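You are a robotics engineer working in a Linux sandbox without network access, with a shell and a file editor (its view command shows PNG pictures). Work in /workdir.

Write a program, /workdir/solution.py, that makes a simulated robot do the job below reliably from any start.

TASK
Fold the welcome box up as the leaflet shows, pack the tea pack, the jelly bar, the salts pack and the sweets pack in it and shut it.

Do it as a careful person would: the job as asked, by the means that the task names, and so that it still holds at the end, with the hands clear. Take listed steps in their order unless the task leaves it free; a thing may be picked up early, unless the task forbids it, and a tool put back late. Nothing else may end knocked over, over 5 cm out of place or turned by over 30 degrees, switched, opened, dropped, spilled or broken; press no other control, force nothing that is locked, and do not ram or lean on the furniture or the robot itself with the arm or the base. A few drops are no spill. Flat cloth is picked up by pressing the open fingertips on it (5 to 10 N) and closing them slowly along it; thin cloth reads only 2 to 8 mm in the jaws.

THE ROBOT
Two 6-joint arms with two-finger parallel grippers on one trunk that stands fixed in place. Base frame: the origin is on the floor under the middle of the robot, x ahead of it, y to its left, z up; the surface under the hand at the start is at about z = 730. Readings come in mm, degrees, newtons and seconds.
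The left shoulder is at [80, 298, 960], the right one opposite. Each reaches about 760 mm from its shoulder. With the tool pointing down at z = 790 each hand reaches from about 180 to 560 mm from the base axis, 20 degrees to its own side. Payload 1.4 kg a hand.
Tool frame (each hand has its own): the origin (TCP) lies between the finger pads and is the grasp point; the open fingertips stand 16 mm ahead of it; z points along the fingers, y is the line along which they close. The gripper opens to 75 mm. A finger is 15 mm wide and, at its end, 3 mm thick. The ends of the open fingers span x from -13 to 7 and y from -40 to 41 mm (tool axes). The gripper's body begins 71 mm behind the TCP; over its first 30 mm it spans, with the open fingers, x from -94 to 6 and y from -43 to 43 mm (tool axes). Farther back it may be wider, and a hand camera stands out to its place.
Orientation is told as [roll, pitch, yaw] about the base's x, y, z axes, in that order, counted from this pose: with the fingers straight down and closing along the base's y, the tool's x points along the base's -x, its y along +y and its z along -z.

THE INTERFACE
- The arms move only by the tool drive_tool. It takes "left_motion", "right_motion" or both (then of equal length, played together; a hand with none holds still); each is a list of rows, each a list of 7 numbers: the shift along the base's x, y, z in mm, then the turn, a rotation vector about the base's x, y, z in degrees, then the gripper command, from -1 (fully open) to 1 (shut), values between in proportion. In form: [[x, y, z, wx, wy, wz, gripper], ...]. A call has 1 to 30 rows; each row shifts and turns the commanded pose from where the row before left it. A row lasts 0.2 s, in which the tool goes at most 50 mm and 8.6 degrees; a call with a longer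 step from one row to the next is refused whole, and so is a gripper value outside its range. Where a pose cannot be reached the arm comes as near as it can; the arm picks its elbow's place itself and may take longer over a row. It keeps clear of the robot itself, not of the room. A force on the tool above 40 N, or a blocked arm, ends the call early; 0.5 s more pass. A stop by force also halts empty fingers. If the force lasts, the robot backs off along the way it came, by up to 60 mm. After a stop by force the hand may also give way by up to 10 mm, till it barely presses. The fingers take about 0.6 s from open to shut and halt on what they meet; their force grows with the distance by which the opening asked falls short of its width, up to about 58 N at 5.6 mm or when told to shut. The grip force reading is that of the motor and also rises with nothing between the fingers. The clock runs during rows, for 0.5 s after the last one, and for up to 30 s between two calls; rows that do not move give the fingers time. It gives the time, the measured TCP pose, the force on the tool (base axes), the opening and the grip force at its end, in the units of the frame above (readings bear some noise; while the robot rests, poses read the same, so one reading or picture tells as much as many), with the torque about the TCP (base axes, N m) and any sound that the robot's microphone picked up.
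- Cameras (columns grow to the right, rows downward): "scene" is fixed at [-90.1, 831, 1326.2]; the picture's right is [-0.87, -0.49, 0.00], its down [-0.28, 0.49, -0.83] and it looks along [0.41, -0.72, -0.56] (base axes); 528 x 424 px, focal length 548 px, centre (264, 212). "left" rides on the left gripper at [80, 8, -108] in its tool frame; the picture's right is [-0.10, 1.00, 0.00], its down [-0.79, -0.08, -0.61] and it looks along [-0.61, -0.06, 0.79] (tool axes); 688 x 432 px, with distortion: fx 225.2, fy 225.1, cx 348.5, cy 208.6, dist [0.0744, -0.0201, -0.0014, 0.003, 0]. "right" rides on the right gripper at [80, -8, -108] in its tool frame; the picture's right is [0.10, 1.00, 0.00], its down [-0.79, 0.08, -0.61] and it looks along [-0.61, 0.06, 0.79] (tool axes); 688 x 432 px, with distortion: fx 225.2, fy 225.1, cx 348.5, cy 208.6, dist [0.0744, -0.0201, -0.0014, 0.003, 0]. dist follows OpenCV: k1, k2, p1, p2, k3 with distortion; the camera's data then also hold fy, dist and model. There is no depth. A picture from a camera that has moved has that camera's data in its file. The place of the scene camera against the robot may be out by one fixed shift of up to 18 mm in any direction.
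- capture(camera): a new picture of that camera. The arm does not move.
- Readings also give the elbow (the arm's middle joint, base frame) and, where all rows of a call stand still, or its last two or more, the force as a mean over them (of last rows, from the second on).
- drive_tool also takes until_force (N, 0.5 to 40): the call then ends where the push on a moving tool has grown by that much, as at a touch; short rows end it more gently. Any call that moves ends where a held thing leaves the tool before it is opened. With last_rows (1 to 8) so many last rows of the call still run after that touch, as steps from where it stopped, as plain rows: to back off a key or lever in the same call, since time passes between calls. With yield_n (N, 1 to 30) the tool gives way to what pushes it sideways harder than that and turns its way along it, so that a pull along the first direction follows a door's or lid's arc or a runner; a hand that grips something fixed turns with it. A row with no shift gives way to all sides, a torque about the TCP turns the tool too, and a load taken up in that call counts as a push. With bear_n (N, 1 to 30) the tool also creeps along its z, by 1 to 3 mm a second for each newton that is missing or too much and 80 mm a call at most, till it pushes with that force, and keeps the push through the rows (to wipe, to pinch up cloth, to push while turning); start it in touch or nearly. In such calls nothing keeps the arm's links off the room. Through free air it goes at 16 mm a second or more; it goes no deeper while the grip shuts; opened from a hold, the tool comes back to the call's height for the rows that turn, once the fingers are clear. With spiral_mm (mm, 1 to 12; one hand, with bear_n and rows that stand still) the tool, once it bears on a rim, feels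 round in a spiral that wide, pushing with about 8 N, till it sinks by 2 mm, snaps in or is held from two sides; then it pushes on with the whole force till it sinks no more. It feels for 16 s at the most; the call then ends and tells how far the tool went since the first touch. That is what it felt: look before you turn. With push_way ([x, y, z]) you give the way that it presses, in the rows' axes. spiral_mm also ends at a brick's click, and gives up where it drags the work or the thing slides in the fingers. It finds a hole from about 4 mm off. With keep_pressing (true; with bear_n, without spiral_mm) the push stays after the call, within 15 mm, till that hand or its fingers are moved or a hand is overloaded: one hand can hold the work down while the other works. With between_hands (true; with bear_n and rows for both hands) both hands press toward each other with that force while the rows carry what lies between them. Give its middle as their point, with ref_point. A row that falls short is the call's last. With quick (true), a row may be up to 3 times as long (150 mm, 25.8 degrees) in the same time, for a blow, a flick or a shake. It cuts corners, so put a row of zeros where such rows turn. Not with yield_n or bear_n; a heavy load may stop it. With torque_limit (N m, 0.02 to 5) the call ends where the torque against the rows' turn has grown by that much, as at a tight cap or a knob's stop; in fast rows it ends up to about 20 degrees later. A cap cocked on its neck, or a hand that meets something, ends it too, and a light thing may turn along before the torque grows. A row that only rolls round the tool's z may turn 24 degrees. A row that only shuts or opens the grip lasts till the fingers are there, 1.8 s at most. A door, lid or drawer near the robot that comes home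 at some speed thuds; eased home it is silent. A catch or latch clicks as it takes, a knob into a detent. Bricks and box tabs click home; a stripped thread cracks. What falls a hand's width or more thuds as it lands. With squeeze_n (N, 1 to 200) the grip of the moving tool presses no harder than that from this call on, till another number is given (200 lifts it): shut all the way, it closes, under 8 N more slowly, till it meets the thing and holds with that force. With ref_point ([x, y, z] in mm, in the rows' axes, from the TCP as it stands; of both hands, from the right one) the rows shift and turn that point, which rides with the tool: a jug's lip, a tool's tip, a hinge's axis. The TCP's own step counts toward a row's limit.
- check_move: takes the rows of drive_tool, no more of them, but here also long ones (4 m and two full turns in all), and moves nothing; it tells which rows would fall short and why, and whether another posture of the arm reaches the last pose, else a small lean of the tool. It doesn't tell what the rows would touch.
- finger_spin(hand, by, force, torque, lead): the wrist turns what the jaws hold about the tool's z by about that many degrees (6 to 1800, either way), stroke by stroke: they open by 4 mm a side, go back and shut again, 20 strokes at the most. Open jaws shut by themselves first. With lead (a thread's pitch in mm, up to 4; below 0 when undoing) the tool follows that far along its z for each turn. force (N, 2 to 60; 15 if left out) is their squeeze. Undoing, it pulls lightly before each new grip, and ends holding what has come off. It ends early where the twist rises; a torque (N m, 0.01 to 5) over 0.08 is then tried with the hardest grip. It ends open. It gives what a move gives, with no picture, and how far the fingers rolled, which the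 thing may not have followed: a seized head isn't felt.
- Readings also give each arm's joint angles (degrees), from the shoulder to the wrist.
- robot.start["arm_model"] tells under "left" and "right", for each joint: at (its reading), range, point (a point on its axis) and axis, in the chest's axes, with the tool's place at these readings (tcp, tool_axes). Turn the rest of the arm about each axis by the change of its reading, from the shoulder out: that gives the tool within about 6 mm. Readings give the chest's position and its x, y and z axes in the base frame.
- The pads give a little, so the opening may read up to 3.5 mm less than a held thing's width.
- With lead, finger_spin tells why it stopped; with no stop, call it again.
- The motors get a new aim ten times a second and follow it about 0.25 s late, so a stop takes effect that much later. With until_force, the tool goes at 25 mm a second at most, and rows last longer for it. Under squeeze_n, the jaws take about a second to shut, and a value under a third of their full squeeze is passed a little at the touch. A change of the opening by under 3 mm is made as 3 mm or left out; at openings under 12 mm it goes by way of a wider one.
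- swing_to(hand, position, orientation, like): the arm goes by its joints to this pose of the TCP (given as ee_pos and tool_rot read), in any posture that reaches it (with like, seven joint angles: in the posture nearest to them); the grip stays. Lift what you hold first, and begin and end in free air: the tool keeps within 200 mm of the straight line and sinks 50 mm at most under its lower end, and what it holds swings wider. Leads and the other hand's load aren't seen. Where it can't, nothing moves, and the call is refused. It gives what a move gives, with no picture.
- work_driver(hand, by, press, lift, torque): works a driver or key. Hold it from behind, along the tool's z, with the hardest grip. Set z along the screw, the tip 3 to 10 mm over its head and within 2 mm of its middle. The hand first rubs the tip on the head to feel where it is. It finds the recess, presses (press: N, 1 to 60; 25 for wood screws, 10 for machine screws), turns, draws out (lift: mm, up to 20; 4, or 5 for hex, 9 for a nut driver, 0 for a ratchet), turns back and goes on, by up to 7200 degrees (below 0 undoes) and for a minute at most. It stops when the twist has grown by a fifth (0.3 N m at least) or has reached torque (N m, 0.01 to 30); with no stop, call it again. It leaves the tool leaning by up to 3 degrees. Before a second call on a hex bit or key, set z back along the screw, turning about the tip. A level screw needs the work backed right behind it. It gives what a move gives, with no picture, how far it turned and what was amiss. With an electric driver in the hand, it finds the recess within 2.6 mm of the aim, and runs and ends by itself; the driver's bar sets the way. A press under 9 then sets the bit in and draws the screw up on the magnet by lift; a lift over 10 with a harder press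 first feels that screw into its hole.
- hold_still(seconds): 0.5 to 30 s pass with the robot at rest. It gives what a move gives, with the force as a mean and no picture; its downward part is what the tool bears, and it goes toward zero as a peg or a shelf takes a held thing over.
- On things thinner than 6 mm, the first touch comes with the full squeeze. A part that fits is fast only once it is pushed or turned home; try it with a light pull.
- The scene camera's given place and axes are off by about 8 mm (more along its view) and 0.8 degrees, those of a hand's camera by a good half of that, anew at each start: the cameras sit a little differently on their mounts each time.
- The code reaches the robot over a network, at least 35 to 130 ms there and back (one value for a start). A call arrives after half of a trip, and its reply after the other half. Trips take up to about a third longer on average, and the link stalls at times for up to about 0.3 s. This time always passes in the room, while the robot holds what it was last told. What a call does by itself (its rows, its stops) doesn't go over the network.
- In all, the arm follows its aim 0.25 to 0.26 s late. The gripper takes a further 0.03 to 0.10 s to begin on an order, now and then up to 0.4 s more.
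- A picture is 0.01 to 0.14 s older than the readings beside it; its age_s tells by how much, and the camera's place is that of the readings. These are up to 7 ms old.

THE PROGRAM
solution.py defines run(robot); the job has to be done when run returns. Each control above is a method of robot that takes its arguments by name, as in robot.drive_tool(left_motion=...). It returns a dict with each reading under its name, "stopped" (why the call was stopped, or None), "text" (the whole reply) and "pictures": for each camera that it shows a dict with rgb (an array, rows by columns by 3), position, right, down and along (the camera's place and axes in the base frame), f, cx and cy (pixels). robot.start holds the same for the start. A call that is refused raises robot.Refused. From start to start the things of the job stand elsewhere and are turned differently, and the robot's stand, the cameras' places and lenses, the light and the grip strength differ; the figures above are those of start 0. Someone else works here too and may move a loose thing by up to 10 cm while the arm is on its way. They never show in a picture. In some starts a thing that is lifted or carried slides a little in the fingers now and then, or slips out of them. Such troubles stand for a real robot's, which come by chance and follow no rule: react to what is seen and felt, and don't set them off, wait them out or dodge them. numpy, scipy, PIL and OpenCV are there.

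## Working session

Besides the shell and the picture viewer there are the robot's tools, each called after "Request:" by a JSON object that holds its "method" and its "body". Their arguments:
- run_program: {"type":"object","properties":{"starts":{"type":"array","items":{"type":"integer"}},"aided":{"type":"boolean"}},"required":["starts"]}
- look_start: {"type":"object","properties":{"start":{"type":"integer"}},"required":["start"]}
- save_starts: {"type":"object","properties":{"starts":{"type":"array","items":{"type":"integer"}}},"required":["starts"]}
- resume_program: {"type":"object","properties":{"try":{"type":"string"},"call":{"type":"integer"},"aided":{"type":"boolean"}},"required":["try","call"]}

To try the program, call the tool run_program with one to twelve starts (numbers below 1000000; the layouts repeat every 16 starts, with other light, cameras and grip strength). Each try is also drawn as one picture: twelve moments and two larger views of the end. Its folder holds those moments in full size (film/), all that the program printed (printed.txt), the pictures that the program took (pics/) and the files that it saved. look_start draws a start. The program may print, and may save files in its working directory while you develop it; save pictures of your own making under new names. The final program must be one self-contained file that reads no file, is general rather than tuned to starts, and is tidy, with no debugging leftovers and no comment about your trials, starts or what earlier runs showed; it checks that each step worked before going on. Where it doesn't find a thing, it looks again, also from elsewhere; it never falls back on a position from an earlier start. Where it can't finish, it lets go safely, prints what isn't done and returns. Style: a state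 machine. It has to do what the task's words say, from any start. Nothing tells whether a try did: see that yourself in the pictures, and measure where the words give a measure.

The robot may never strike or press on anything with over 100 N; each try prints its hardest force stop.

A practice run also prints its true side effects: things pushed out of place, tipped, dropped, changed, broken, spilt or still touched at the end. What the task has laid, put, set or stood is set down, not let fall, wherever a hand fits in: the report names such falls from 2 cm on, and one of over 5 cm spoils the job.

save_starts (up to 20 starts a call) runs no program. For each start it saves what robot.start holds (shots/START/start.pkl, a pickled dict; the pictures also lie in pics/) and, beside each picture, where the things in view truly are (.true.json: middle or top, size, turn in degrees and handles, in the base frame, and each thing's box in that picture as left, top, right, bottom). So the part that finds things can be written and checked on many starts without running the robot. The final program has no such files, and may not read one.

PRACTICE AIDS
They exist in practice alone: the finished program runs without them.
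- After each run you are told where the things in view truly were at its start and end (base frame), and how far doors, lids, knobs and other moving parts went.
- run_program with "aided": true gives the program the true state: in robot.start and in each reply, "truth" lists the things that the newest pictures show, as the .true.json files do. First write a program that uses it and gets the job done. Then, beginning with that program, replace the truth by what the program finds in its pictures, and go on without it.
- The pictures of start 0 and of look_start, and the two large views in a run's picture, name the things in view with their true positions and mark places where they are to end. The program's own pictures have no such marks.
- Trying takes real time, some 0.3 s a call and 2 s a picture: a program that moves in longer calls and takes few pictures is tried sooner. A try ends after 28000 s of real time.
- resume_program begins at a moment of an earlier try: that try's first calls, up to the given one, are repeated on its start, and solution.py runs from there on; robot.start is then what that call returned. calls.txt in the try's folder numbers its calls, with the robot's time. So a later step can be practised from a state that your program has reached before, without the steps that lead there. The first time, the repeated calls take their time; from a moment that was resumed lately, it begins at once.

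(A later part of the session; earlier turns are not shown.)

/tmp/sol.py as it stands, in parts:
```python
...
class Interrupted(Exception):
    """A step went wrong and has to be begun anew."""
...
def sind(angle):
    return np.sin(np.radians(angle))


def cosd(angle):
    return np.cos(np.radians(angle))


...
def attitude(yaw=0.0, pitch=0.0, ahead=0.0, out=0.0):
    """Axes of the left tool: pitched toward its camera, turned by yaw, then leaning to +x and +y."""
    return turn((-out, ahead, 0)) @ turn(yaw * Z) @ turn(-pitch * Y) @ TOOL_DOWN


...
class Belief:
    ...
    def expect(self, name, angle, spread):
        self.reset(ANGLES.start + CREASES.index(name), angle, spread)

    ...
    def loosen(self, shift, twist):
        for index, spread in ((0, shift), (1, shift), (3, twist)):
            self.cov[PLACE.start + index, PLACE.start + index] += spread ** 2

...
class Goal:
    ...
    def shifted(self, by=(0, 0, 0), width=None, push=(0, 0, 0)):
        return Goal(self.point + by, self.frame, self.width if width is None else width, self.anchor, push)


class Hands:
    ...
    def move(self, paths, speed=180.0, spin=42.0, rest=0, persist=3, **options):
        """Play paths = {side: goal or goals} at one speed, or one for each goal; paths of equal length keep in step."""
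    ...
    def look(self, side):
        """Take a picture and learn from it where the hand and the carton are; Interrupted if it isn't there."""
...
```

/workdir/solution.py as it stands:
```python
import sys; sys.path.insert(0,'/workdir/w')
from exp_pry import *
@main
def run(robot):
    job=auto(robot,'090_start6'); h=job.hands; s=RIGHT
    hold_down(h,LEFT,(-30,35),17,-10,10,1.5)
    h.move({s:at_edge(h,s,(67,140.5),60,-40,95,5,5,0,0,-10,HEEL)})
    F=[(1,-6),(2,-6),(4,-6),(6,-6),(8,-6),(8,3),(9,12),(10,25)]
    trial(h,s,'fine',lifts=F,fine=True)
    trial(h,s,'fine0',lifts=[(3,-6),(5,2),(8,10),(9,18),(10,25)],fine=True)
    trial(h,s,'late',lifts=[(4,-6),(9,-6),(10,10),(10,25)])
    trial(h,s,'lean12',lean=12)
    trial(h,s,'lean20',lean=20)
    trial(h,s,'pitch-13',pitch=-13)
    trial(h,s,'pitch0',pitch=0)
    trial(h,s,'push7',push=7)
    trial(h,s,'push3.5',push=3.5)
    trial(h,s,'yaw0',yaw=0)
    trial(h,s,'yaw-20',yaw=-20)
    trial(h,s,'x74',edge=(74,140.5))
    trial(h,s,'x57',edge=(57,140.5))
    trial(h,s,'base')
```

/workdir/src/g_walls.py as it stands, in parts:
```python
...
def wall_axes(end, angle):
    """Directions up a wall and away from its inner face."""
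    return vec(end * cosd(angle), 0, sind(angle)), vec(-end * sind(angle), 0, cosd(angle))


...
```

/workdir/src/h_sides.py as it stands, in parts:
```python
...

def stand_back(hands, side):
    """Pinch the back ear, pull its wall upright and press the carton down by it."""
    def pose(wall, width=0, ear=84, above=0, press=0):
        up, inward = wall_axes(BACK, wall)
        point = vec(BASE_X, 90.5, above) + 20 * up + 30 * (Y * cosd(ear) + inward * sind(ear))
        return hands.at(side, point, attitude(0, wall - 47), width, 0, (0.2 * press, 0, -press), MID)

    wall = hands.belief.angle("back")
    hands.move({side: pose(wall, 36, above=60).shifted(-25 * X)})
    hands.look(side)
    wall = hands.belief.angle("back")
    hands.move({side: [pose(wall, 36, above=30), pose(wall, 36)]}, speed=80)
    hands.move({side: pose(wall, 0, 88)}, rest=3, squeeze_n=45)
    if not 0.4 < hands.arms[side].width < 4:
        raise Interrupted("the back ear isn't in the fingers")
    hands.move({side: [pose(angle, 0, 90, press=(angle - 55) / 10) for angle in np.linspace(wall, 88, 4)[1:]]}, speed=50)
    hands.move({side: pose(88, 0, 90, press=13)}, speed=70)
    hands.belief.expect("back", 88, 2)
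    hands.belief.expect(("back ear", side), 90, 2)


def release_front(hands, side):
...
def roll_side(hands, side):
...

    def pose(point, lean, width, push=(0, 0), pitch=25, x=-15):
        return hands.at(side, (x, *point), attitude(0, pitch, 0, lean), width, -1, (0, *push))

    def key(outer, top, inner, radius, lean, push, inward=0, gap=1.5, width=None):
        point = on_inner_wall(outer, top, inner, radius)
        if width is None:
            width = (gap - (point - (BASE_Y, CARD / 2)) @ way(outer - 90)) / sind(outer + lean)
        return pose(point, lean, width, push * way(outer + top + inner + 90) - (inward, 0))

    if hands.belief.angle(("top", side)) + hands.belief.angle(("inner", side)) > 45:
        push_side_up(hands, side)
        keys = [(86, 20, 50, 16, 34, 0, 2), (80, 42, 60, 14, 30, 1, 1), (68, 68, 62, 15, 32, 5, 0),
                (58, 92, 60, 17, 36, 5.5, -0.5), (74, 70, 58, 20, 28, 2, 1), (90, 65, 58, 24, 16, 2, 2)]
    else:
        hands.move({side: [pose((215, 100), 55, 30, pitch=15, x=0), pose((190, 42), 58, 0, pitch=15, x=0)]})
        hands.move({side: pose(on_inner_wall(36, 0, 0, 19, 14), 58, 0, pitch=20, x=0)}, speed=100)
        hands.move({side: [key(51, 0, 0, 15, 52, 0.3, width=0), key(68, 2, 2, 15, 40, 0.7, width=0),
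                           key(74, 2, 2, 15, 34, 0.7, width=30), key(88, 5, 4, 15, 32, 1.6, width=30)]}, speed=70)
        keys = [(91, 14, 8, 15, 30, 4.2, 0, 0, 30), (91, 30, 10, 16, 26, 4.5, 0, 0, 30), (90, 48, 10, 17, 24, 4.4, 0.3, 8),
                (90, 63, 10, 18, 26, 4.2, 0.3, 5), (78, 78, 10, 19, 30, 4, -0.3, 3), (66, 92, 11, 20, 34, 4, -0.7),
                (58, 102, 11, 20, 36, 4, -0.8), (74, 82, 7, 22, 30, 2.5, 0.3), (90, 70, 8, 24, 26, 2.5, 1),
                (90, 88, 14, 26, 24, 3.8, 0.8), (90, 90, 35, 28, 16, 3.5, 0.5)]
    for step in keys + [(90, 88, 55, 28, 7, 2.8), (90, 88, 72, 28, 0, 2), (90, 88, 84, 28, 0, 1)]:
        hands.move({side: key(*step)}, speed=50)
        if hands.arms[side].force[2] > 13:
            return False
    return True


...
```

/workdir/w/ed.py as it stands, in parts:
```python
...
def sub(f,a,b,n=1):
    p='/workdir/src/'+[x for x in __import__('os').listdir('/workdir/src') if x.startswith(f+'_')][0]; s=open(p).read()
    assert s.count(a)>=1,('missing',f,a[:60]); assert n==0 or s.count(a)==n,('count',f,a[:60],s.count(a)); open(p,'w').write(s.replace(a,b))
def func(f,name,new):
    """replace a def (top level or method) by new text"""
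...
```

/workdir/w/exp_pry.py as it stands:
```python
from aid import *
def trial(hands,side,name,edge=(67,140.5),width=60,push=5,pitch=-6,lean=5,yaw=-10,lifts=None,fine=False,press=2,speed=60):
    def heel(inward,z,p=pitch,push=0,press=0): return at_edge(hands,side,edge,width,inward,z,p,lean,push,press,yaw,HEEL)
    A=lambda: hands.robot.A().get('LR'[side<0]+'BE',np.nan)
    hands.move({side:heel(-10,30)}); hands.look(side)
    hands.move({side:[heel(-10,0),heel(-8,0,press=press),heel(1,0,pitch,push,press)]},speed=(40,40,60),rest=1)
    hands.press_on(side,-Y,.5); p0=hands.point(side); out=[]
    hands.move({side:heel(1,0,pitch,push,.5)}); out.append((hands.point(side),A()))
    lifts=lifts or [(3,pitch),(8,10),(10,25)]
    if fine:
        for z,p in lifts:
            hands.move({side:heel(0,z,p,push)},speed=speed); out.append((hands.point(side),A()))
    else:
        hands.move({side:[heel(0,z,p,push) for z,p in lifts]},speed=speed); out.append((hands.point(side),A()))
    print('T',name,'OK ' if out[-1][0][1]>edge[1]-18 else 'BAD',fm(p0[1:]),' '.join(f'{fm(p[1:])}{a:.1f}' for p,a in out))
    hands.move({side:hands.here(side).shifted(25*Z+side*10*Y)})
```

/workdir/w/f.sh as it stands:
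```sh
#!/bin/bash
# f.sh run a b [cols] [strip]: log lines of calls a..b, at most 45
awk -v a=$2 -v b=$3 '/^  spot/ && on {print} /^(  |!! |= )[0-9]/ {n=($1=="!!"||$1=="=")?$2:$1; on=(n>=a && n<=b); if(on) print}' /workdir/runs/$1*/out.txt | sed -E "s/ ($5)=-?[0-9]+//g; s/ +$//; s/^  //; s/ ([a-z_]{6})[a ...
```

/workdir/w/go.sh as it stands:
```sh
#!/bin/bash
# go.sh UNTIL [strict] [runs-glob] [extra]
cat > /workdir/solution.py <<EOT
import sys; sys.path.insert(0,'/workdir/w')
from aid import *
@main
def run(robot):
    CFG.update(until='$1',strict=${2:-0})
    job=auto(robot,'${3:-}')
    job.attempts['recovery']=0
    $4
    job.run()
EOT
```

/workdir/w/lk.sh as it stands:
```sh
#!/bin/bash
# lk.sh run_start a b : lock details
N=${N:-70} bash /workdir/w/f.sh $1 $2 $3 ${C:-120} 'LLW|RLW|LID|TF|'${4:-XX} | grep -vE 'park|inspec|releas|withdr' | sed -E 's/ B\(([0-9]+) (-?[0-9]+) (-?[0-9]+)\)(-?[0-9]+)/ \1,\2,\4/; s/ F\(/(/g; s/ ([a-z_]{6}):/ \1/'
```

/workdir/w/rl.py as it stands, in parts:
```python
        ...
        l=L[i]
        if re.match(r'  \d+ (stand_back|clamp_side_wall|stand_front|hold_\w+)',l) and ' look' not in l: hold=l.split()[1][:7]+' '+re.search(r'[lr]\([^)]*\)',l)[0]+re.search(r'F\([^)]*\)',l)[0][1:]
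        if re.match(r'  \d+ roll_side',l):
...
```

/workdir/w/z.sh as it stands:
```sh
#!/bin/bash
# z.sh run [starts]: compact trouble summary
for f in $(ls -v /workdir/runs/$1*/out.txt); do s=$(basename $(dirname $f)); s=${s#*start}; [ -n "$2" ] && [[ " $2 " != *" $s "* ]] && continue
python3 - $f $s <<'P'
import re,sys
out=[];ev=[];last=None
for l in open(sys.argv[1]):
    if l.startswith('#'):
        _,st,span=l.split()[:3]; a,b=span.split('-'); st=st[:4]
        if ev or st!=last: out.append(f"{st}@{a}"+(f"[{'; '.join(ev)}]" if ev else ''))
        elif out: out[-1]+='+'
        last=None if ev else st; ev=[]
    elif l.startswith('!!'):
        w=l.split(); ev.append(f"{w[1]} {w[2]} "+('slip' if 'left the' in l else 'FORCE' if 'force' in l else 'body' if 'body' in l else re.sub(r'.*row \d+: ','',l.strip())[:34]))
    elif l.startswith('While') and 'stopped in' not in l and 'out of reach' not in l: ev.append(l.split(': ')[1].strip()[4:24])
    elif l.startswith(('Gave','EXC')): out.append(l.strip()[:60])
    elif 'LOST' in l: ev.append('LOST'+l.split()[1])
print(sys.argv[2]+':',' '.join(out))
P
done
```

```bash
cd /workdir; cat w/ed.py; sed -n '/^class Belief/,$p' src/c_vision.py
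```

```text
import re
def sub(f,a,b,n=1):
    p='/workdir/src/'+[x for x in __import__('os').listdir('/workdir/src') if x.startswith(f+'_')][0]; s=open(p).read()
    assert s.count(a)>=1,('missing',f,a[:60]); assert n==0 or s.count(a)==n,('count',f,a[:60],s.count(a)); open(p,'w').write(s.replace(a,b))
def func(f,name,new):
    """replace a def (top level or method) by new text"""
    p='/workdir/src/'+[x for x in __import__('os').listdir('/workdir/src') if x.startswith(f+'_')][0]; L=open(p).read().split('\n')
    i=[k for k,l in enumerate(L) if re.match(r'\s{0,4}def '+name+r'\(',l)]; assert len(i)==1,(name,i); i=i[0]; ind=len(L[i])-len(L[i].lstrip()); j=i+1
    while j<len(L) and (not L[j].strip() or len(L[j])-len(L[j].lstrip())>ind): j+=1
    if new:
        while not L[j-1].strip(): j-=1
    open(p,'w').write('\n'.join(L[:i]+(new.strip('\n').split('\n') if new else [])+L[j:]))
class Belief:
    """Kalman filter over the errors of both arms and their cameras, the carton's place and its folds."""

    def __init__(self, arms):
        self.arms = arms
        arm = [2.5] * 5 + [4.0] + [0.01, 0.2, 0.3, 0.6, 0.6, 0.3] + [PLAY_SPREAD] * 6 + [4.0] * 3 + [0.5] * 3
        self.cov = np.diag(np.r_[arm, arm, 30, 30, 2, 10, [0.1] * len(CREASES)] ** 2)
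        self.state = np.zeros(len(self.cov))
        self.state[PLACE][2] = TABLE + CARD / 2
        self.table_edge = -np.inf
        self.seen_at = {side: arms[side].joints for side in SIDES}

    # -- the carton

    @property
    def place(self):
        return self.state[PLACE]

    @property
    def frames(self):
        return fold(self.place, self.state[ANGLES])

    def angle(self, name):
        return self.state[ANGLES][CREASES.index(name)]

    def spread(self, name):
        index = ANGLES.start + CREASES.index(name)
        return np.sqrt(self.cov[index, index])

    def reset(self, index, value, spread):
        self.state[index] = value
        self.cov[index, :] = self.cov[:, index] = 0
        self.cov[index, index] = spread ** 2

    def expect(self, name, angle, spread):
        self.reset(ANGLES.start + CREASES.index(name), angle, spread)

    def expect_place(self, x, y, yaw, shift, twist):
        for index, value, spread in ((0, x, shift), (1, y, shift), (3, yaw, twist)):
            self.reset(PLACE.start + index, value, spread)

    def loosen(self, shift, twist):
        for index, spread in ((0, shift), (1, shift), (3, twist)):
            self.cov[PLACE.start + index, PLACE.start + index] += spread ** 2

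    # -- the arms

    def joint_error(self, side, joints):
        part = self.state[ARM_PART[side]]
        kept = np.exp(-np.abs(joints - self.seen_at[side]) / 8)
        return part[OFFSET] + part[SAG] * self.arms[side].sag_levers(joints) + part[PLAY] * kept

    def true_pose(self, side):
        arm = self.arms[side]
        return arm.chain(arm.joints + self.joint_error(side, arm.joints))[:2]

    def forget_play(self, side):
        """The play of a joint is a new one after it has moved."""
        joints = self.arms[side].joints
        kept = np.ones(len(self.state))
        kept[ARM_PART[side]][PLAY] = np.exp(-np.abs(joints - self.seen_at[side]) / 8) * 0.9
        self.state *= kept
        self.cov = self.cov * np.outer(kept, kept) + np.diag((1 - kept ** 2) * PLAY_SPREAD ** 2)
        self.seen_at[side] = joints

    def aim(self, picture):
        """Put the picture's camera where it truly is."""
        side, mount = picture.side, self.state[ARM_PART[picture.side]][MOUNT]
        (tcp, frame), (true_tcp, true_frame) = self.arms[side].chain(self.arms[side].joints)[:2], self.true_pose(side)
        picture.eye = true_tcp + true_frame @ (frame.T @ (picture.given[0] - tcp) + mount[:3])
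        picture.axes = true_frame @ turn(mount[3:]) @ frame.T @ picture.given[1]

    def camera_jacobian(self, picture, points, pulls, riding=False):
        """Change of pulls . point with the state, as the camera sees it; riding points move with the tool."""
        side, arm, jac = picture.side, self.arms[picture.side], np.zeros((len(points), len(self.state)))
        _, frame, axes, pivots = arm.chain(arm.joints + self.joint_error(side, arm.joints))
        part = jac[:, ARM_PART[side]]
        if not riding:
            swing = -np.radians(np.einsum("nji,ni->nj", np.cross(axes, points[:, None] - pivots), pulls))
            part[:, OFFSET] = part[:, PLAY] = swing
            part[:, SAG] = swing * arm.sag_levers(arm.joints)
        part[:, MOUNT] = -np.c_[pulls @ frame, np.radians(np.cross(points - picture.eye, pulls) @ frame)]
        return jac

    def carton_jacobian(self, frames, panels, points, pulls):
        jac = np.zeros((len(points), len(self.state)))
        jac[:, PLACE] = np.c_[pulls, np.radians(np.cross(points - self.place[:3], pulls)[:, 2])]
        for index, name in enumerate(CREASES):
            axis, pivot = crease_line(frames, name)
            jac[:, ANGLES.start + index] = np.radians(np.cross(points - pivot, pulls) @ axis) * MOVED_BY[panels, index]
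        return jac

    def correct(self, prior, jac, misses, weights):
        """One Gauss-Newton step; returns the covariance that goes with it."""
        cov = np.linalg.inv(np.linalg.inv(self.cov) + (jac.T * weights) @ jac)
        self.state = prior + cov @ (jac.T * weights) @ (misses + jac @ (self.state - prior))
        return (cov + cov.T) / 2

    # -- measuring

    def visible_edges(self, picture, frames):
        """The edge samples that show: their panel, point, two directions, and whether card lies behind."""
        panels, slot = EDGE_PANEL, EDGE_SLOT
        axes = np.array([frame[0] for frame in frames.values()])[panels]
        origins = np.array([frame[1] for frame in frames.values()])[panels]
        points = np.einsum("nij,nj->ni", axes, EDGE_POINT) + origins
        normals = np.einsum("nij,nj->ni", axes, EDGE_NORMAL)
        along = np.cross(axes[:, :, 2], normals)
        outward = np.cross(along, points - picture.eye)
        outward *= (np.sign(np.sum(outward * normals, axis=1)) / np.linalg.norm(outward, axis=1))[:, None]
        points = points + axes[:, :, 2] * (np.sign(np.sum(outward * axes[:, :, 2], axis=1)) * CARD / 2)[:, None]
        beside = np.minimum(*(first_hit(frames, picture.eye, points + d * outward, panels) for d in (0.3, 2.5)))
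        gap = (beside - 1) * np.linalg.norm(points - picture.eye, axis=1)
        free = (gap > np.where(slot, -4, 10)) & picture.shows(points)
        free[free] = ~self.behind_hands(picture, points[free])
        return panels[free], points[free], along[free], outward[free], (np.isfinite(gap) & ~slot)[free]

    def fit(self, picture):
        """Fit the carton's edges to the picture; returns how many points of its outline agree, and of how many."""
        self.forget_play(picture.side)
        prior, cov, agree = self.state.copy(), self.cov, np.zeros(0, bool)
        for share in (2.5, 1.6, 0.9, 0.5, 0.25, 0.1, 0.0):
            self.aim(picture)
            frames = self.frames
            panels, points, along, outward, inner = self.visible_edges(picture, frames)
            if len(points) < 10:
                break
            across, pulls = picture.across(points, along, outward)
            jac = self.camera_jacobian(picture, points, pulls) + self.carton_jacobian(frames, panels, points, pulls)
            reach = np.clip(share * np.sqrt(np.sum(jac @ self.cov * jac, axis=1)), 2.5, 40)
            misses, found = picture.find_edges(points, across, reach, inner)
            found &= ~inner | (reach < 9)
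            start = self.state.copy()
            for _ in range(4):
                left = misses - jac @ (self.state - start)
                weights = found / (1 + (left / (reach / 4)) ** 2) / np.where(inner, 2.5, 1.5) ** 2
                cov = self.correct(prior, jac, left, weights)
            agree = (found & (np.abs(left) < 1.5))[~inner]
        self.cov = cov
        self.aim(picture)
        return int(agree.sum()), len(agree)

    def support(self, pictures, angles):
        """How well the pictures bear out the carton's edges with these folds; each spot of a picture counts once."""
        frames, score = fold(self.place, angles), 0.0
        for picture in pictures:
            _, points, along, outward, inner = self.visible_edges(picture, frames)
            if len(points):
                across, pixels = picture.across(points, along, outward)[0], picture.project(points)
                found = picture.find_edges(points, across, np.full(len(points), 2.0), inner)[1]
                bare = sample(picture.card, pixels - 3 * across) < 0.5
                _, cell, crowd = np.unique(pixels // 5 @ (1, 1000), return_inverse=True, return_counts=True)
                score += np.sum(np.where(found, 1, np.where(bare, -1, -0.2)) / crowd[cell])
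        return score

    def search(self, pictures, creases=(), places=None):
        """Match the carton's silhouette, from each of these places and over the whole swing of these creases."""
        sketches = [Sketch(picture, self) for picture in pictures]
        indices, expected = [4 + CREASES.index(crease) for crease in creases], self.state[PLACE.start:].copy()

        def score(guess):
            frames = fold(guess[:4], guess[4:]).values()
            corners = np.vstack([outline @ axes.T + origin for outline, (axes, origin) in zip(OUTLINES, frames)])
            return sum(sketch.score(corners) for sketch in sketches) - 0.3 * np.abs(guess - expected)[4:].sum()

        def climb(guess, steps, movable):
            best = score(guess)
            for step in steps:
                moves = [sign * step / (1 if index < 2 else 2) * np.eye(len(guess))[index]
                         for index in movable for sign in SIDES]
                for _ in range(6):
                    before = best
                    for move in moves:
                        trial = score(guess + move)
                        if trial > best:
                            best, guess = trial, guess + move
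                    if best == before:
                        break
            return guess

        def refine(guess):
            for _ in range(2):
                for index in indices:
                    swings = [np.r_[guess[:index], angle, guess[index + 1:]] for angle in range(0, 113, 8)]
                    guess = max([guess] + swings, key=score)
                guess = climb(guess, (12, 6, 3), [0, 1, 3])
            return climb(guess, (8, 4, 2), [0, 1, 3] + indices)

        guesses = [climb(np.r_[x, y, expected[2], yaw, expected[4:]], (32, 16), (0, 1, 3)) for x, y, yaw in places or []]
        guess = max(map(refine, [expected] + sorted(guesses, key=score)[-2:]), key=score)
        guess[3] = wrap(guess[3])
        self.expect_place(*guess[[0, 1, 3]], 6, 2.5)
        for crease, index in zip(creases, indices):
            self.expect(crease, guess[index], 7)

    def review(self, pictures, creases=(), places=None, needed=0.3):
        """Find the carton and these folds anew; False, and nothing is learnt, if too little of its outline agrees."""
        before, expected = (self.state.copy(), self.cov.copy()), self.state[ANGLES].copy()
        self.search(pictures, creases, places)
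        for index in range(ANGLES.start, ANGLES.stop):
            self.cov[index, index] += 1.0
        state, cov = self.state.copy(), self.cov.copy()
        for picture in pictures:
            self.fit(picture)
        for index in map(CREASES.index, creases):
            angles = self.state[ANGLES]
            swings = [np.r_[angles[:index], angle, angles[index + 1:]] for angle in (angles[index], *range(-42, 115, 3))]
            scores = [self.support(pictures, swing) - min(0.2 * abs(swing[index] - expected[index]), 5) for swing in swings]
            if max(scores) > scores[0] + 1:
                self.state[ANGLES] = swings[np.argmax(scores)]
            cov[ANGLES.start + index, ANGLES.start + index] = 3 ** 2
        self.state[:PLACE.start], self.cov = state[:PLACE.start], cov
        agree, total = np.sum([self.fit(picture) for picture in pictures], axis=0)
        self.agreement = agree / max(total, 60)
        if self.agreement < needed:
            self.state, self.cov = before
        return self.agreement >= needed

    def note_floor(self, pictures):
        """The wooden floor in front of the table looks like card."""
        for x in range(120, 330, 6):
            points = np.array([(x, y, TABLE) for y in range(-600, 601, 20)])
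            card = np.hstack([sample(picture.card, picture.project(points[picture.shows(points)])) for picture in pictures])
            if len(card) > 20 and card.mean() > 0.6:
                self.table_edge = max(self.table_edge, x + 20)

    def behind_hands(self, picture, points):
        """Which points the fingers or the hands' bodies may hide."""
        hidden = np.zeros(len(points), bool)
        rays = points - picture.eye
        lengths = np.linalg.norm(rays, axis=1)
        for side in SIDES:
            tcp, frame = self.true_pose(side)
            half = self.arms[side].width / 2
            balls = [(-3 - 0.45 * d, s * (half + 2 + 0.16 * d), 15 - d, 5 + 0.33 * d)
                     for s in SIDES for d in (0, 5, 11, 18, 27, 38, 52, 68)]
            balls += [(-35, y, -85, 48) for y in (-25, 25)] + [(-44, 0, z, 45) for z in (-130, -170, -210)]
            balls = np.array(balls + [(80, 0, -108, 35)] * int(np.linalg.norm(tcp - picture.eye) > 170))
            centres = tcp + balls[:, :3] @ frame.T - picture.eye
            depth = np.clip(rays @ centres.T / lengths[:, None], 0, lengths[:, None])
            gap = np.sum(centres ** 2, axis=1) - 2 * depth * (rays @ centres.T) / lengths[:, None] + depth ** 2
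            hidden |= (gap < balls[:, 3] ** 2).any(axis=1)
        return hidden

    def fit_fingertips(self, picture):
        """Where the fingertips show against card, they tell how the camera sits on the hand."""
        side, (tcp, frame) = picture.side, self.true_pose(picture.side)
        for finger in SIDES:
            point = tcp + frame @ (SEEN_TIP + finger * (self.arms[side].width / 2 + 1.0) * Y)
            self.aim(picture)
            pixel, found = picture.project(point), find_fingertip(picture, picture.project(point))
            if found is not None:
                jac = self.camera_jacobian(picture, np.array([point] * 2), picture.slopes(point), riding=True)
                if (found - pixel) @ np.linalg.solve(jac @ self.cov @ jac.T + np.eye(2), found - pixel) < 12:
                    self.cov = self.correct(self.state.copy(), jac, found - pixel, np.ones(2))


def find_fingertip(picture, pixel, size=24, zoom=4):
    """The top of the dark point that reaches into a window of card from below."""
    left, top = np.round(pixel).astype(int) - size
    window = np.s_[top:top + 2 * size, left:left + 2 * size]
    red = cv2.resize(picture.rgb[window][..., 0], None, fx=zoom, fy=zoom, interpolation=cv2.INTER_CUBIC)
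    labels, _ = ndimage.label(red < (np.percentile(red, 3) + np.median(red)) / 2)
    bottom = labels[-1][labels[-1] > 0]
    if not len(bottom):
        return None
    rows, columns = np.nonzero(labels == np.bincount(bottom).argmax())
    found = (vec(columns[rows < rows.min() + 1.5 * zoom].mean(), rows.min()) + 0.5) / zoom - 0.5 + (left, top)
    around = found + 6 * np.array([(-1.2, 0.6), (-1, 0), (-0.7, -0.7), (0, -1), (0.7, -0.7), (1, 0), (1.2, 0.6)])
    return found if rows.min() > 2 * zoom and sample(picture.card, around).min() > 0.5 else None
```

```bash
cd /workdir/w; cp -r ../src ../src_090; cat > e1.py <<'E'
from ed import *
func('h','stand_back','''
def stand_back(hands, side):
    """Pinch the back ear, pull its wall upright and press the carton down by it, bearing toward its middle."""
    def pose(wall, width=0, ear=84, above=0, press=0, inside=0):
        up, inward = wall_axes(BACK, wall)
        point = vec(BASE_X, 90.5 - inside, above) + 20 * up + 30 * (Y * cosd(ear) + inward * sind(ear))
        return hands.at(side, point, attitude(0, wall - 47), width, 0, (0.2 * press, 0, -press), MID - inside * Y)

    wall = hands.belief.angle("back")
    hands.move({side: pose(wall, 36, above=60).shifted(-25 * X)})
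    hands.look(side)
    wall = hands.belief.angle("back")
    hands.move({side: [pose(wall, 36, above=30), pose(wall, 36)]}, speed=80)
    hands.move({side: pose(wall, 0, 88)}, rest=3, squeeze_n=200)
    if not 0.4 < hands.arms[side].width < 4:
        raise Interrupted("the back ear isn't in the fingers")
    hands.move({side: [pose(angle, 0, 90, press=(angle - 55) / 10) for angle in np.linspace(wall, 88, 4)[1:]]}, speed=50)
    hands.move({side: pose(88, 0, 90, press=18, inside=40)}, speed=110)
    hands.belief.expect("back", 88, 2)
    hands.belief.expect(("back ear", side), 90, 2)
''')
sub('h','def pose(point, lean, width, push=(0, 0), pitch=25, x=-15):','def pose(point, lean, width, push=(0, 0), pitch=29, x=2):')
sub('h','''    if hands.belief.angle(("top", side)) + hands''','''    def measure(outer, top, inner):
        for crease, angle, spread in (("outer", outer, 2), ("top", top, 12), ("inner", inner, 2)):
            hands.belief.expect((crease, side), angle, spread)
        hands.belief.loosen(2, 1.5)
        hands.look(side)
        return hands.belief.angle(("top", side))

    if hands.belief.angle(("top", side)) + hands''')
sub('h','''        keys = [(91, 14, 8, 15, 30, 4.2, 0, 0, 30), (91, 30, 10, 16, 26, 4.5, 0, 0, 30), (90, 48, 10, 17, 24, 4.4, 0.3, 8),
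                (90, 63, 10, 18, 26, 4.2, 0.3, 5), (78, 78, 10, 19, 30, 4, -0.3, 3), (66, 92, 11, 20, 34, 4, -0.7),
''','''        top, push = measure(87, 3, 3), 4.2
        for _ in range(8):
            aim = min(top + 14, 63)
            hands.move({side: key(90, aim, 10, 16 + aim / 30, 30 - aim / 12, push, 0, 0, 30)}, speed=50, rest=1)
            before, top = top, measure(90, aim - 3, 11)
            push += 0.8 * (top < before + 8)
            if top > 50:
                break
        keys = [(90, 66, 10, 18, 26, push, 0.3, 5), (78, 78, 10, 19, 30, 4, -0.3, 3), (66, 92, 11, 20, 34, 4, -0.7),
''')
E
python e1.py; cd ..; bash w/go.sh PACK 1 090 "job.locked=job.locked; CFG.update(until='PACK'); job.step(); return"; cat solution.py
```

```text
import sys; sys.path.insert(0,'/workdir/w')
from aid import *
@main
def run(robot):
    CFG.update(until='PACK',strict=1)
    job=auto(robot,'090')
    job.attempts['recovery']=0
    job.locked=job.locked; CFG.update(until='PACK'); job.step(); return
    job.run()
```

Request:
{"method": "resume_program", "body": {"try": "090_start13", "call": 212, "aided": true}}

```text
start 13: the program ran to its end; ended at 483 s after 60 calls; force stops 0; side effects: none; picture: runs/092_start13/film.png
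truly, at the start (base frame, mm): welcome box middle [361.0, -5.0, 731.0], turned -91.0 degrees; tea pack middle [442.0, 287.0, 738.0], turned -10.0 degrees; welcome box inside top [365.0, -6.0, 732.0], turned -91.0 degrees; jelly bar middle [342.0, 247.0, 738.0], turned -78.0 degrees; salts pack middle [350.0, -344.0, 738.0], turned 119.0 degrees; sweets pack middle [513.0, -325.0, 738.0], turned 50.0 degrees; welcome box right wall top middle [358.0, -158.0, 731.0], turned to 0.0 degrees (shut 90.0, open 0.0); welcome box right outer wall middle [359.0, -127.0, 731.0], turned to -0.0 degrees (shut 90.0, open 0.0); welcome box right inner wall middle [358.0, -189.0, 731.0], turned to 0.0 degrees (shut 90.0, open 0.0); welcome box right back ear middle [442.0, -122.0, 731.0], turned to 0.0 degrees (shut 90.0, open 0.0); welcome box right front ear middle [276.0, -120.0, 731.0], turned to -0.0 degrees (shut 90.0, open 0.0); welcome box left front ear middle [280.0, 111.0, 731.0], turned to -0.0 degrees (shut 90.0, open 0.0); welcome box left outer wall middle [363.0, 116.0, 731.0], turned to -0.0 degrees (shut 90.0, open 0.0); welcome box left wall top middle [363.0, 147.0, 731.0], turned to 0.0 degrees (shut 90.0, open 0.0); welcome box left inner wall middle [364.0, 178.0, 731.0], turned to 0.0 degrees (shut 90.0, open 0.0); welcome box back wall middle [445.0, -7.0, 731.0], turned to -0.0 degrees (shut 90.0, open 0.0)
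truly, at the end (base frame, mm): welcome box middle [369.0, 0.0, 731.0], turned -97.0 degrees; tea pack middle [391.0, 349.0, 738.0], turned -1.0 degrees; welcome box inside top [372.0, -1.0, 732.0], turned -97.0 degrees; jelly bar middle [493.0, 404.0, 738.0], turned -1.0 degrees; salts pack middle [350.0, -344.0, 738.0], turned 119.0 degrees; sweets pack middle [513.0, -325.0, 738.0], turned 50.0 degrees; welcome box left inner wall middle [390.0, 162.0, 786.0], turned to 1.0 degrees (shut 90.0, open 0.0); welcome box left wall top middle [387.0, 139.0, 767.0], turned to 0.9 degrees (shut 90.0, open 0.0); welcome box left lid wing middle [440.0, 97.0, 845.0], turned to -0.6 degrees (shut 90.0, open 0.0); welcome box right lid wing middle [420.0, -113.0, 844.0], turned to -19.3 degrees (shut 90.0, open 0.0); welcome box right wall top middle [357.0, -91.0, 788.0], turned to 87.3 degrees (shut 90.0, open 0.0); welcome box left outer wall middle [384.0, 115.0, 748.0], turned to 37.3 degrees (shut 90.0, open 0.0); welcome box left front ear middle [348.0, 97.0, 759.0], turned to 81.9 degrees (shut 90.0, open 0.0); welcome box right front ear middle [324.0, -87.0, 759.0], turned to 89.5 degrees (shut 90.0, open 0.0); welcome box right outer wall middle [356.0, -93.0, 760.0], turned to 89.5 degrees (shut 90.0, open 0.0); welcome box right inner wall middle [357.0, -88.0, 760.0], turned to 91.9 degrees (shut 90.0, open 0.0)
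truly, parts that move: welcome box right wall top turns from 90 (shut) to 0 (open) degrees: 0 at the start, -0.8 to 88.6 on the way, 87.3 at the end; welcome box right outer wall turns from 90 (shut) to 0 (open) degrees: -0 at the start, -3 to 90.5 on the way, 89.5 at the end; welcome box right inner wall turns from 90 (shut) to 0 (open) degrees: 0 at the start, -0.7 to 106.5 on the way, 91.9 at the end; welcome box right back ear turns from 90 (shut) to 0 (open) degrees: 0 at the start, -3.9 to 143.8 on the way, 89.5 at the end; welcome box right front ear turns from 90 (shut) to 0 (open) degrees: -0 at the start, -4 to 144.9 on the way, 89.5 at the end; welcome box left front ear turns from 90 (shut) to 0 (open) degrees: -0 at the start, -4 to 146.6 on the way, 81.9 at the end; welcome box left outer wall turns from 90 (shut) to 0 (open) degrees: -0 at the start, -0 to 86.9 on the way, 37.3 at the end; welcome box left wall top turns from 90 (shut) to 0 (open) degrees: 0 at the start, -0.2 to 6.4 on the way, 0.9 at the end
```

```bash
cd /workdir; C=150 bash w/lk.sh 092_start13 224 272 'LFE|LBE|LOW|LWT|LIW|RBE|RFE'
```

```text
224 stand_70 look l d (0 0 0) err (-2 5 2) FW~87/92 LFE~83/88 RFE~82/88 ROW~43/37
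225 stand_72 l(43 95 35)(-1 2 0) w36.0 377,-7,-7 FW=92 ROW=37
226 stand_73 l(42 91 34)(0 -1 0) w1.2 378,-6,-6 FW=92 ROW=37
227 stand_76 l(25 91 24)(-5 2 7) w1.2 378,-6,-6 FW=92 ROW=36
228 stand_77 l(20 52 20)(-6 -1 17) w1.2 378,-6,-6 FW=92 ROW=36
232 lock:306 look r d (-2 1 -3) err (-7 0 1)
233 roll_s139 r(-1 191 43)(0 0 1) 379,-5,-7 BW=88 ROW=36
234 roll_s140 r(-2 167 40)(0 0 1) 379,-5,-7 ROW=36
235 roll_s141 r(0 90 81)(0 -1 1) w30.0 379,-5,-7 ROW=88
236 measur131 look r d (3 -1 4) err (-2 8 1) RFE~81/89 RBE~79/89
237 roll_s146 r(-3 80 80)(-1 -1 1) w30.0 379,-5,-7 RIW=13 ROW=90 RWT=26
238 measur131 look r d (1 0 0) err (-2 9 1) RFE~81/91 RBE~79/90 RWT~13/26
239 roll_s146 r(-2 78 78)(-1 -2 1) w30.0 379,-5,-7 RIW=13 ROW=90 RWT=35
240 measur131 look r d (0 0 0) err (-2 9 1) RFE~82/91 RBE~79/90
241 roll_s146 r(-2 75 73)(0 -1 2) w30.0 379,-5,-7 RIW=13 ROW=90 RWT=47
242 measur131 look r d (0 0 0) err (-2 9 1) RFE~82/92 RBE~79/90
243 roll_s146 r(-3 73 68)(0 -1 2) w30.0 379,-4,-7 RIW=13 ROW=90 RWT=58
244 measur131 look r d (0 0 0) err (-2 8 1) RFE~82/94 RBE~79/90
245 roll_s155 r(-2 72 64)(1 0 3) w30.0 379,-4,-7 RIW=16 ROW=90 RWT=67
246 roll_s155 r(-2 82 63)(1 0 2) w27.1 379,-4,-7 RIW=12 ROW=82 RWT=80
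247 roll_s155 r(-2 88 61)(-1 0 3) w27.4 379,-4,-7 RIW=12 ROW=78 RWT=83
248 roll_s155 r(-2 92 60)(-1 0 4) w24.5 379,-4,-7 RIW=12 ROW=76 RWT=84
249 roll_s155 r(-2 82 62)(-1 0 2) w27.6 379,-4,-7 RIW=9 ROW=82 RWT=84
250 roll_s155 r(-3 65 64)(1 0 2) w33.6 380,-4,-7 RIW=9 ROW=90 RWT=76
251 roll_s155 r(-3 66 51)(0 0 2) w33.6 380,-4,-7 RIW=43 ROW=90 RWT=71
252 roll_s155 r(-3 73 39)(0 0 1) w30.7 380,-4,-7 RIW=69 ROW=88 RWT=72
253 roll_s155 r(-2 79 35)(0 1 1) w24.0 380,-4,-7 RIW=82 ROW=89 RWT=72
254 roll_s155 r(-2 82 33)(-1 1 0) w17.0 380,-4,-7 RIW=90 ROW=89 RWT=72
255 roll_s155 r(-2 86 33)(-1 0 2) w11.5 380,-4,-7 RIW=98 ROW=89 RWT=73
256 pinch_163 r(-8 89 34)(2 0 1) w6.0 379,-3,-8 RIW=106 ROW=90 RWT=74
257 stroke178 r(-8 89 34)(1 1 -2) w6.2 378,-2,-9 RIW=106 ROW=90 RWT=74
258 stroke181 r(-9 89 32)(-1 0 11) w6.2 378,-2,-9 RIW=104 ROW=90 RWT=77
259 stroke181 r(-7 90 23)(-2 0 14) w6.5 378,-2,-9 RIW=92 ROW=90 RWT=89 click, click
260 stroke182 r(-8 89 24)(2 1 1) w6.2 378,-2,-9 RIW=92 ROW=90 RWT=89
= 270 review 0.79  err (-2 4 1) FW~87/nan BW~90/nan LOW~39/37
```

```bash
cd /workdir; C=170 bash w/lk.sh 090_start4 385 424 'LFE|LBE|LOW|LWT|LIW|RBE|RFE'; grep -n "click" runs/090_start4/calls.txt | head; bash w/z.sh 090 "4 2"
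```

```text
385 roll_s140 r(-21 64 58)(-4 -6 11) w33.6 352,8,0 RIW=16 ROW=90 RWT=77
386 roll_s140 r(-21 69 38)(1 0 2) w30.8 352,8,0 RIW=56 ROW=90 RWT=91
387 roll_s140 r(-20 74 33)(0 1 1) w24.5 352,8,0 RIW=74 ROW=90 RWT=90
388 roll_s140 r(-20 77 32)(-1 0 1) w16.7 352,8,0 RIW=78 ROW=89 RWT=90
389 roll_s140 r(-18 78 32)(-2 0 1) w12.0 352,8,0 RIW=81 ROW=89 RWT=88
390 pinch_148 r(-19 82 32)(-2 -1 2) w9.7 352,8,1 RIW=92 ROW=90 RWT=80
391 pinch_151 r(-18 81 19)(1 0 1) w17.7 352,8,1 RIW=82 ROW=89 RWT=85
392 pinch_152 r(-17 84 19)(0 0 2) w5.9 352,8,1 RIW=107 ROW=90 RWT=73
393 stroke162 r(-20 85 29)(1 2 -2) w7.8 352,8,0/2 RIW=104 ROW=90 RWT=74
394 stroke163 r(-21 85 29)(2 3 0) w6.1 352,7,0/1 RIW=106 ROW=90 RWT=74
395 stroke166 r(-21 87 23)(0 0 7) w6.3 352,7,0 RIW=105 ROW=90 RWT=75
396 stroke166 r(-21 86 21)(-5 0 18) w6.3 352,8,0 RIW=97 ROW=90 RWT=84
397 stroke167 r(-20 87 22)(-2 0 2) w6.3 352,8,0 RIW=95 ROW=90 RWT=85
398 stroke162 r(-21 85 30)(0 0 0) w8.6 352,8,0/1 RIW=95 ROW=90 RWT=85
399 stroke163 r(-21 86 29)(0 2 0) w6.1 352,7,0/1 RIW=96 ROW=90 RWT=85
400 stroke166 r(-21 86 26)(-1 1 15) w6.1 352,7,0 RIW=95 ROW=90 RWT=86
403 stroke166 r(-21 86 26)(-4 0 20) w6.1 352,7,0 RIW=94 ROW=90 RWT=86
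!! 403 stroke166  (0 -1 15) (-4 0 20) row 2 (row 2: the arm would meet the robot's body; short by 10.0 mm and 1.0 degrees)
= 409 review 0.84  err (9 -6 -2) FW~90/nan BW~85/nan LBE~90/75 LOW~19/19 RFE~83/90 ROW~89/90 RWT~115/84 RIW~21/96
412 stand_68 l(0 103 80)(-1 2 1) w35.9 349,14,0 BW=84 FW=89
413 stand_69 look l d (2 0 2) err (8 -7 -1) LBE~90/75
414 stand_71 l(26 101 23)(1 1 0) w35.9 349,14,0 BW=84 FW=89
415 stand_72 l(25 102 21)(0 0 0) w1.1 356,24,3 BW=84 FW=89 RIW=96
416 stand_75 l(23 102 19)(1 0 5) w1.1 356,24,3 BW=87 FW=89 RIW=96
417 stand_76 l(23 105 18)(-1 1 17) w1.1 356,24,3 BW=87 FW=89 RIW=96
418 lock:306 look r d (-4 -4 -3) err (4 -14 -3) RIW~22/96
419 push_s20 r(-16 163 8)(0 0 0) w69.9 357,24,3 RIW=96 ROW=90 RWT=84
420 push_s21 r(-14 88 54)(0 1 0) w69.9 357,24,3 RIW=96 ROW=90 RWT=84
421 roll_s140 r(-17 72 74)(0 0 1) w21.3 357,24,3 RIW=96 ROW=90 RWT=84
422 roll_s140 r(-19 86 62)(-1 0 0) w21.3 357,24,3 RIW=96 ROW=90 RWT=84
423 roll_s140 r(-33 116 31)(0 0 1) w18.2 357,24,3 RIW=96 ROW=90 RWT=84
424 roll_s140 r(-32 127 19)(1 1 0) w15.2 357,24,3 RIW=96 ROW=90 RWT=84

2: SURV@0 CLEA@6+ ALIG@28++ BACK@74[80 hold_down:31 !! 80 hold_down:31 stopped in row ] BACK@88[116 hold_down:31 !! 116 hold_down:31 stopped in row] BACK@124 FRON@154+ EARS@230+ SIDE@274+ LOCK@316[389 release_front:85 the arm would meet the other arm; ] LOCK@397 LOCK@428[444 slide:90 the arm would meet the other arm; ] LOCK@452 Gave up: locking the side walls didn't work. Not done: locki
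4: SURV@0 CLEA@6+ ALIG@28++ BACK@82[88 hold_down:31 !! 88 hold_down:31 stopped in row ] BACK@96[102 hold_down:31 !! 102 hold_down:31 stopped in row] BACK@110 FRON@140[189 pry_up:31 body; 195 withdraw:133 body; 199 withdraw:133 body] FRON@203[216 lift_by_ear:63 slip] FRON@231 EARS@247+ SIDE@310+ LOCK@353[403 stroke_down:166 body] LOCK@411++ Gave up: locking the side walls didn't work. Not done: locki
```

```bash
cd /workdir; N=60 bash w/f.sh 090_start2 348 385 150 'LFE|LBE|LOW|LWT|LIW|RBE|RFE|LLW|RLW|LID|TF'
```

```text
348 roll_s:140 r(-17 68 56) F(-6 -6 13) w33.8 B(386 4 0)-6 RIW=25 ROW=91 RWT=68
349 roll_s:140 r(-8 61 48) F(-1 1 6) w31.1 B(386 4 0)-6 RIW=76 ROW=90 RWT=40
350 roll_s:140 r(-10 74 33) F(0 0 3) w24.1 B(386 4 0)-6 RIW=99 ROW=89 RWT=58
351 roll_s:140 r(-10 75 32) F(0 1 2) w17.2 B(386 3 0)-6 RIW=102 ROW=89 RWT=59
352 roll_s:140 r(-9 79 32) F(-1 1 2) w11.7 B(386 3 0)-6 RIW=109 ROW=89 RWT=60
353 pinch_:148 r(-10 85 30) F(-1 1 5) w6.1 B(386 3 0)-6 RIW=118 ROW=90 RWT=62
354 stroke:163 r(-10 85 30) F(0 0 1) w6.1 B(386 3 0)-6 RIW=118 ROW=90 RWT=62
355 stroke:166 r(-9 86 29) F(-1 0 12) w6.1 B(386 3 0)-6 RIW=117 ROW=90 RWT=63
356 stroke:166 r(-8 87 20) F(-4 1 18) w6.5 B(386 3 0)-6 RIW=110 ROW=90 RWT=70
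357 stroke:167 r(-7 87 21) F(-1 0 6) w6.3 B(386 3 0)-6 RIW=108 ROW=90 RWT=72
358 stroke:162 r(-11 87 26) F(1 0 -1) w8.5 B(386 3 1)-7 RIW=108 ROW=90 RWT=70
359 stroke:163 r(-11 87 26) F(2 1 -1) w6.0 B(386 3 1)-6/1 RIW=110 ROW=90 RWT=70
360 stroke:166 r(-12 88 22) F(-4 1 14) w6.1 B(386 3 0)-6 RIW=110 ROW=90 RWT=70
361 stroke:166 r(-12 88 19) F(-7 0 25) w6.5 B(386 3 0)-6 RIW=94 ROW=90 RWT=86
362 stroke:167 r(-10 88 21) F(-2 2 9) w6.3 B(386 3 0)-6 RIW=93 ROW=90 RWT=87
363 releas:93 l(27 91 21) F(-1 1 1) w1.0 B(386 3 0)-6 RIW=93 ROW=90 RWT=87
364 releas:95 l(26 90 21) F(0 1 0) w36.0 B(386 3 0)-6 RIW=93 ROW=90 RWT=87
365 releas:96 l(5 90 109) F(0 0 0) w36.0 B(386 3 0)-6 RIW=93 ROW=90 RWT=88
366 park:20 l(-36 241 130) F(0 0 1) w59.8 B(386 3 1)-6 BW=88 FW=84 RIW=93 ROW=90 RWT=88
367 stand_:41 l(-5 57 113) F(-1 1 0) B(386 3 1)-6 BW=88 FW=84 RIW=93 ROW=90 RWT=88
368 stand_:42 look l d (0 0 1) err (-5 -6 0) RFE~79/90 RBE~82/90 ROW~41/90 RWT~-1/88 RIW~-0/93
369 stand_:44 l(-3 55 76) F(-1 0 0) B(386 3 1)-6 FW=84 RIW=93 ROW=90 RWT=88
370 stand_:45 l(-4 54 71) F(0 1 0) B(386 3 1)-6 FW=84 RIW=93 ROW=90 RWT=88
371 stand_:46 l(-4 54 22) F(-1 0 0) B(386 3 1)-6 FW=84 RIW=93 ROW=90 RWT=88
372 stand_:49 l(-1 55 0) F(-2 0 12) B(386 3 0)-6 FW=84 RIW=93 ROW=90 RWT=87
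373 stand_:52 look l d (1 -1 1) err (-4 -2 1) RFE~79/90 RBE~82/90 ROW~41/90 RWT~-1/87 RIW~-0/93
374 stand_:56 l(-2 53 1) F(-5 0 12) w56.1 B(386 3 0)-6 FW=91 RIW=93 ROW=90 RWT=87
375 stand_:56 l(-3 52 1) F(-7 0 14) w55.8 B(386 3 0)-6 FW=91 RIW=93 ROW=90 RWT=87
376 stroke:162 r(-15 91 25) F(1 0 -1) w8.5 B(386 3 0)-6 FW=91 RIW=94 ROW=90 RWT=86
377 stroke:163 r(-15 90 25) F(1 1 0) w6.0 B(386 3 0)-6 FW=91 RIW=96 ROW=90 RWT=85
378 stroke:166 r(-15 92 23) F(-2 0 15) w6.0 B(386 3 0)-6 FW=91 RIW=95 ROW=90 RWT=85
379 stroke:166 r(-15 92 21) F(-8 0 26) w6.0 B(386 3 0)-6 FW=91 RIW=94 ROW=90 RWT=86
380 stroke:167 r(-13 91 24) F(-3 0 11) w6.0 B(386 3 0)-6 FW=91 RIW=94 ROW=90 RWT=86
381 stroke:162 r(-14 91 25) F(0 1 -1) w8.2 B(387 3 0)-6 FW=91 RIW=95 ROW=90 RWT=84
382 stroke:163 r(-14 91 25) F(0 1 0) w6.0 B(387 3 0)-6 FW=91 RIW=96 ROW=90 RWT=84
383 stroke:166 r(-15 91 23) F(-5 0 20) w6.1 B(387 3 0)-6 FW=91 RIW=96 ROW=90 RWT=84
384 stroke:166 r(-17 93 17) F(-9 1 28) w6.1 B(387 3 0)-6 FW=91 RIW=92 ROW=90 RWT=89 click, click
385 stroke:167 r(-14 91 22) F(-4 0 14) w6.1 B(387 3 0)-6 FW=91 RIW=92 ROW=90 RWT=89
```

```bash
cd /workdir; for s in 089_start3 090_start0 090_start12 090_start2 090_start4 090_start14; do echo $s; awk '/roll_side/{f=1} f&&/^= /' runs/$s/out.txt | head -4 | sed -E 's/ (FW|BW|LOW|LWT|LIW|LBE|LFE|RFE|RBE|RLW|LLW|LID|TF)~[^ ]*//g' | cut -c1-120; done; C=140 bash w/lk.sh 089_start3 278 300 'LFE|LBE|LOW|LWT|LIW|RBE|RFE'
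```

```text
089_start3
= 316 review 0.77  err (-15 2 0) ROW~52/51 RWT~105/46 RIW~4/65
= 367 review 0.79  err (-18 1 0)
= 381 review 0.77  err (-13 6 1) 
= 426 review 0.78  err (-10 2 0)
090_start0
= 425 review 0.66  err (-2 4 -1) ROW~55/nan RWT~14/23 RIW~7/1
= 441 review 0.62  err (0 2 0) RWT~13/22 RIW~9/1
= 499 review 0.75  err (-3 3 0) ROW~53/52 RWT~93/44 RIW~16/66
= 566 review 0.61  err (-4 3 0) ROW~44/44 RWT~108/61 RIW~84/119
090_start12
= 352 review 0.74  err (-1 7 1) ROW~51/nan RWT~13/19 RIW~7/1
= 368 review 0.72  err (0 6 1) RWT~11/18 RIW~8/1
= 384 review 0.76  err (-4 9 1) RWT~10/18 RIW~8/1
= 440 review 0.81  err (-1 7 1)
090_start2
= 395 review 0.70  err (-6 -2 -1) ROW~93/90 RWT~66/88 RIW~2/92
= 426 review 0.70  err (-8 1 -1) ROW~99/90 RWT~68/87 RIW~-3/92
= 450 review 0.68  err (-10 2 0) ROW~101/90 RWT~50/87 RIW~-4/92
= 481 review 0.71  err (-10 2 0) ROW~98/90 RWT~64/87 RIW~-1/93
090_start4
= 409 review 0.84  err (9 -6 -2) ROW~89/90 RWT~115/84 RIW~21/96
= 440 review 0.81  err (9 -8 -2) ROW~88/90 RWT~81/83 RIW~66/nan
= 456 review 0.83  err (8 -9 -2) RIW~67/96
= 487 review 0.83  err (9 -8 -2) ROW~88/90 RWT~58/83 RIW~82/nan
090_start14
= 485 review 0.68  err (1 -8 -1) ROW~52/nan RWT~4/nan RIW~-3/1
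= 501 review 0.56  err (1 -8 -1) ROW~49/36
= 551 review 0.76  err (1 -9 -1) ROW~51/nan RWT~6/nan
= 567 review 0.46  err (1 -8 -1) ROW~51/37
278 roll_s130 r(-18 85 61)(-1 0 1) w28.1 392,-1,-4 RIW=7 ROW=74 RWT=89
279 roll_s130 r(-18 67 61)(0 -1 2) w33.7 392,-1,-4 RIW=9 ROW=90 RWT=75
280 roll_s130 r(-17 63 55)(-1 -1 5) w34.0 392,-1,-4 RIW=42 ROW=90 RWT=63
281 roll_s130 r(-15 70 39)(-1 1 2) w31.0 392,-1,-4 RIW=85 ROW=89 RWT=63
282 roll_s130 r(-14 74 35)(-1 0 1) w24.4 393,-1,-4 RIW=94 ROW=89 RWT=62
283 roll_s130 r(-12 78 33)(0 2 1) w17.5 394,-2,-3 RIW=98 ROW=89 RWT=62
284 roll_s130 r(-11 82 32)(-1 1 2) w11.6 395,-3,-3 RIW=106 ROW=89 RWT=63
285 pinch_138 r(-11 87 33)(0 0 4) w5.9 395,-2,-3 RIW=116 ROW=90 RWT=64
286 stroke153 r(-11 87 33)(0 1 2) w5.9 395,-2,-3 RIW=116 ROW=90 RWT=64
287 stroke156 r(-11 89 30)(-4 -1 14) w5.9 395,-2,-3 RIW=114 ROW=90 RWT=66
288 stroke156 r(-10 89 24)(-5 0 19) w6.3 395,-2,-3 RIW=109 ROW=90 RWT=71
289 stroke157 r(-9 88 26)(1 1 4) w5.9 395,-2,-3 RIW=108 ROW=90 RWT=72
290 stroke153 r(-9 88 28)(1 0 0) w5.9 394,-2,-3 RIW=109 ROW=90 RWT=71
291 stroke156 r(-11 89 25)(-2 0 14) w5.9 394,-2,-3 RIW=109 ROW=90 RWT=72
292 stroke156 r(-11 89 22)(-5 0 23) w6.3 394,-2,-3 RIW=108 ROW=90 RWT=73
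293 stroke157 r(-9 88 25)(-1 1 6) w5.9 394,-2,-3 RIW=107 ROW=90 RWT=73
298 stand_39 l(-2 56 109)(0 0 0) 394,-2,-3 FW=83 RIW=107 ROW=90 RWT=73
299 stand_40 look l d (-2 -1 2) err (-17 -3 0) RFE~83/90 RBE~79/90 ROW~41/90 RWT~-1/73 RIW~-0/107
300 stand_41 l(13 46 36)(0 0 1) 395,-3,-3 FW=84 RIW=107 ROW=90 RWT=73
```

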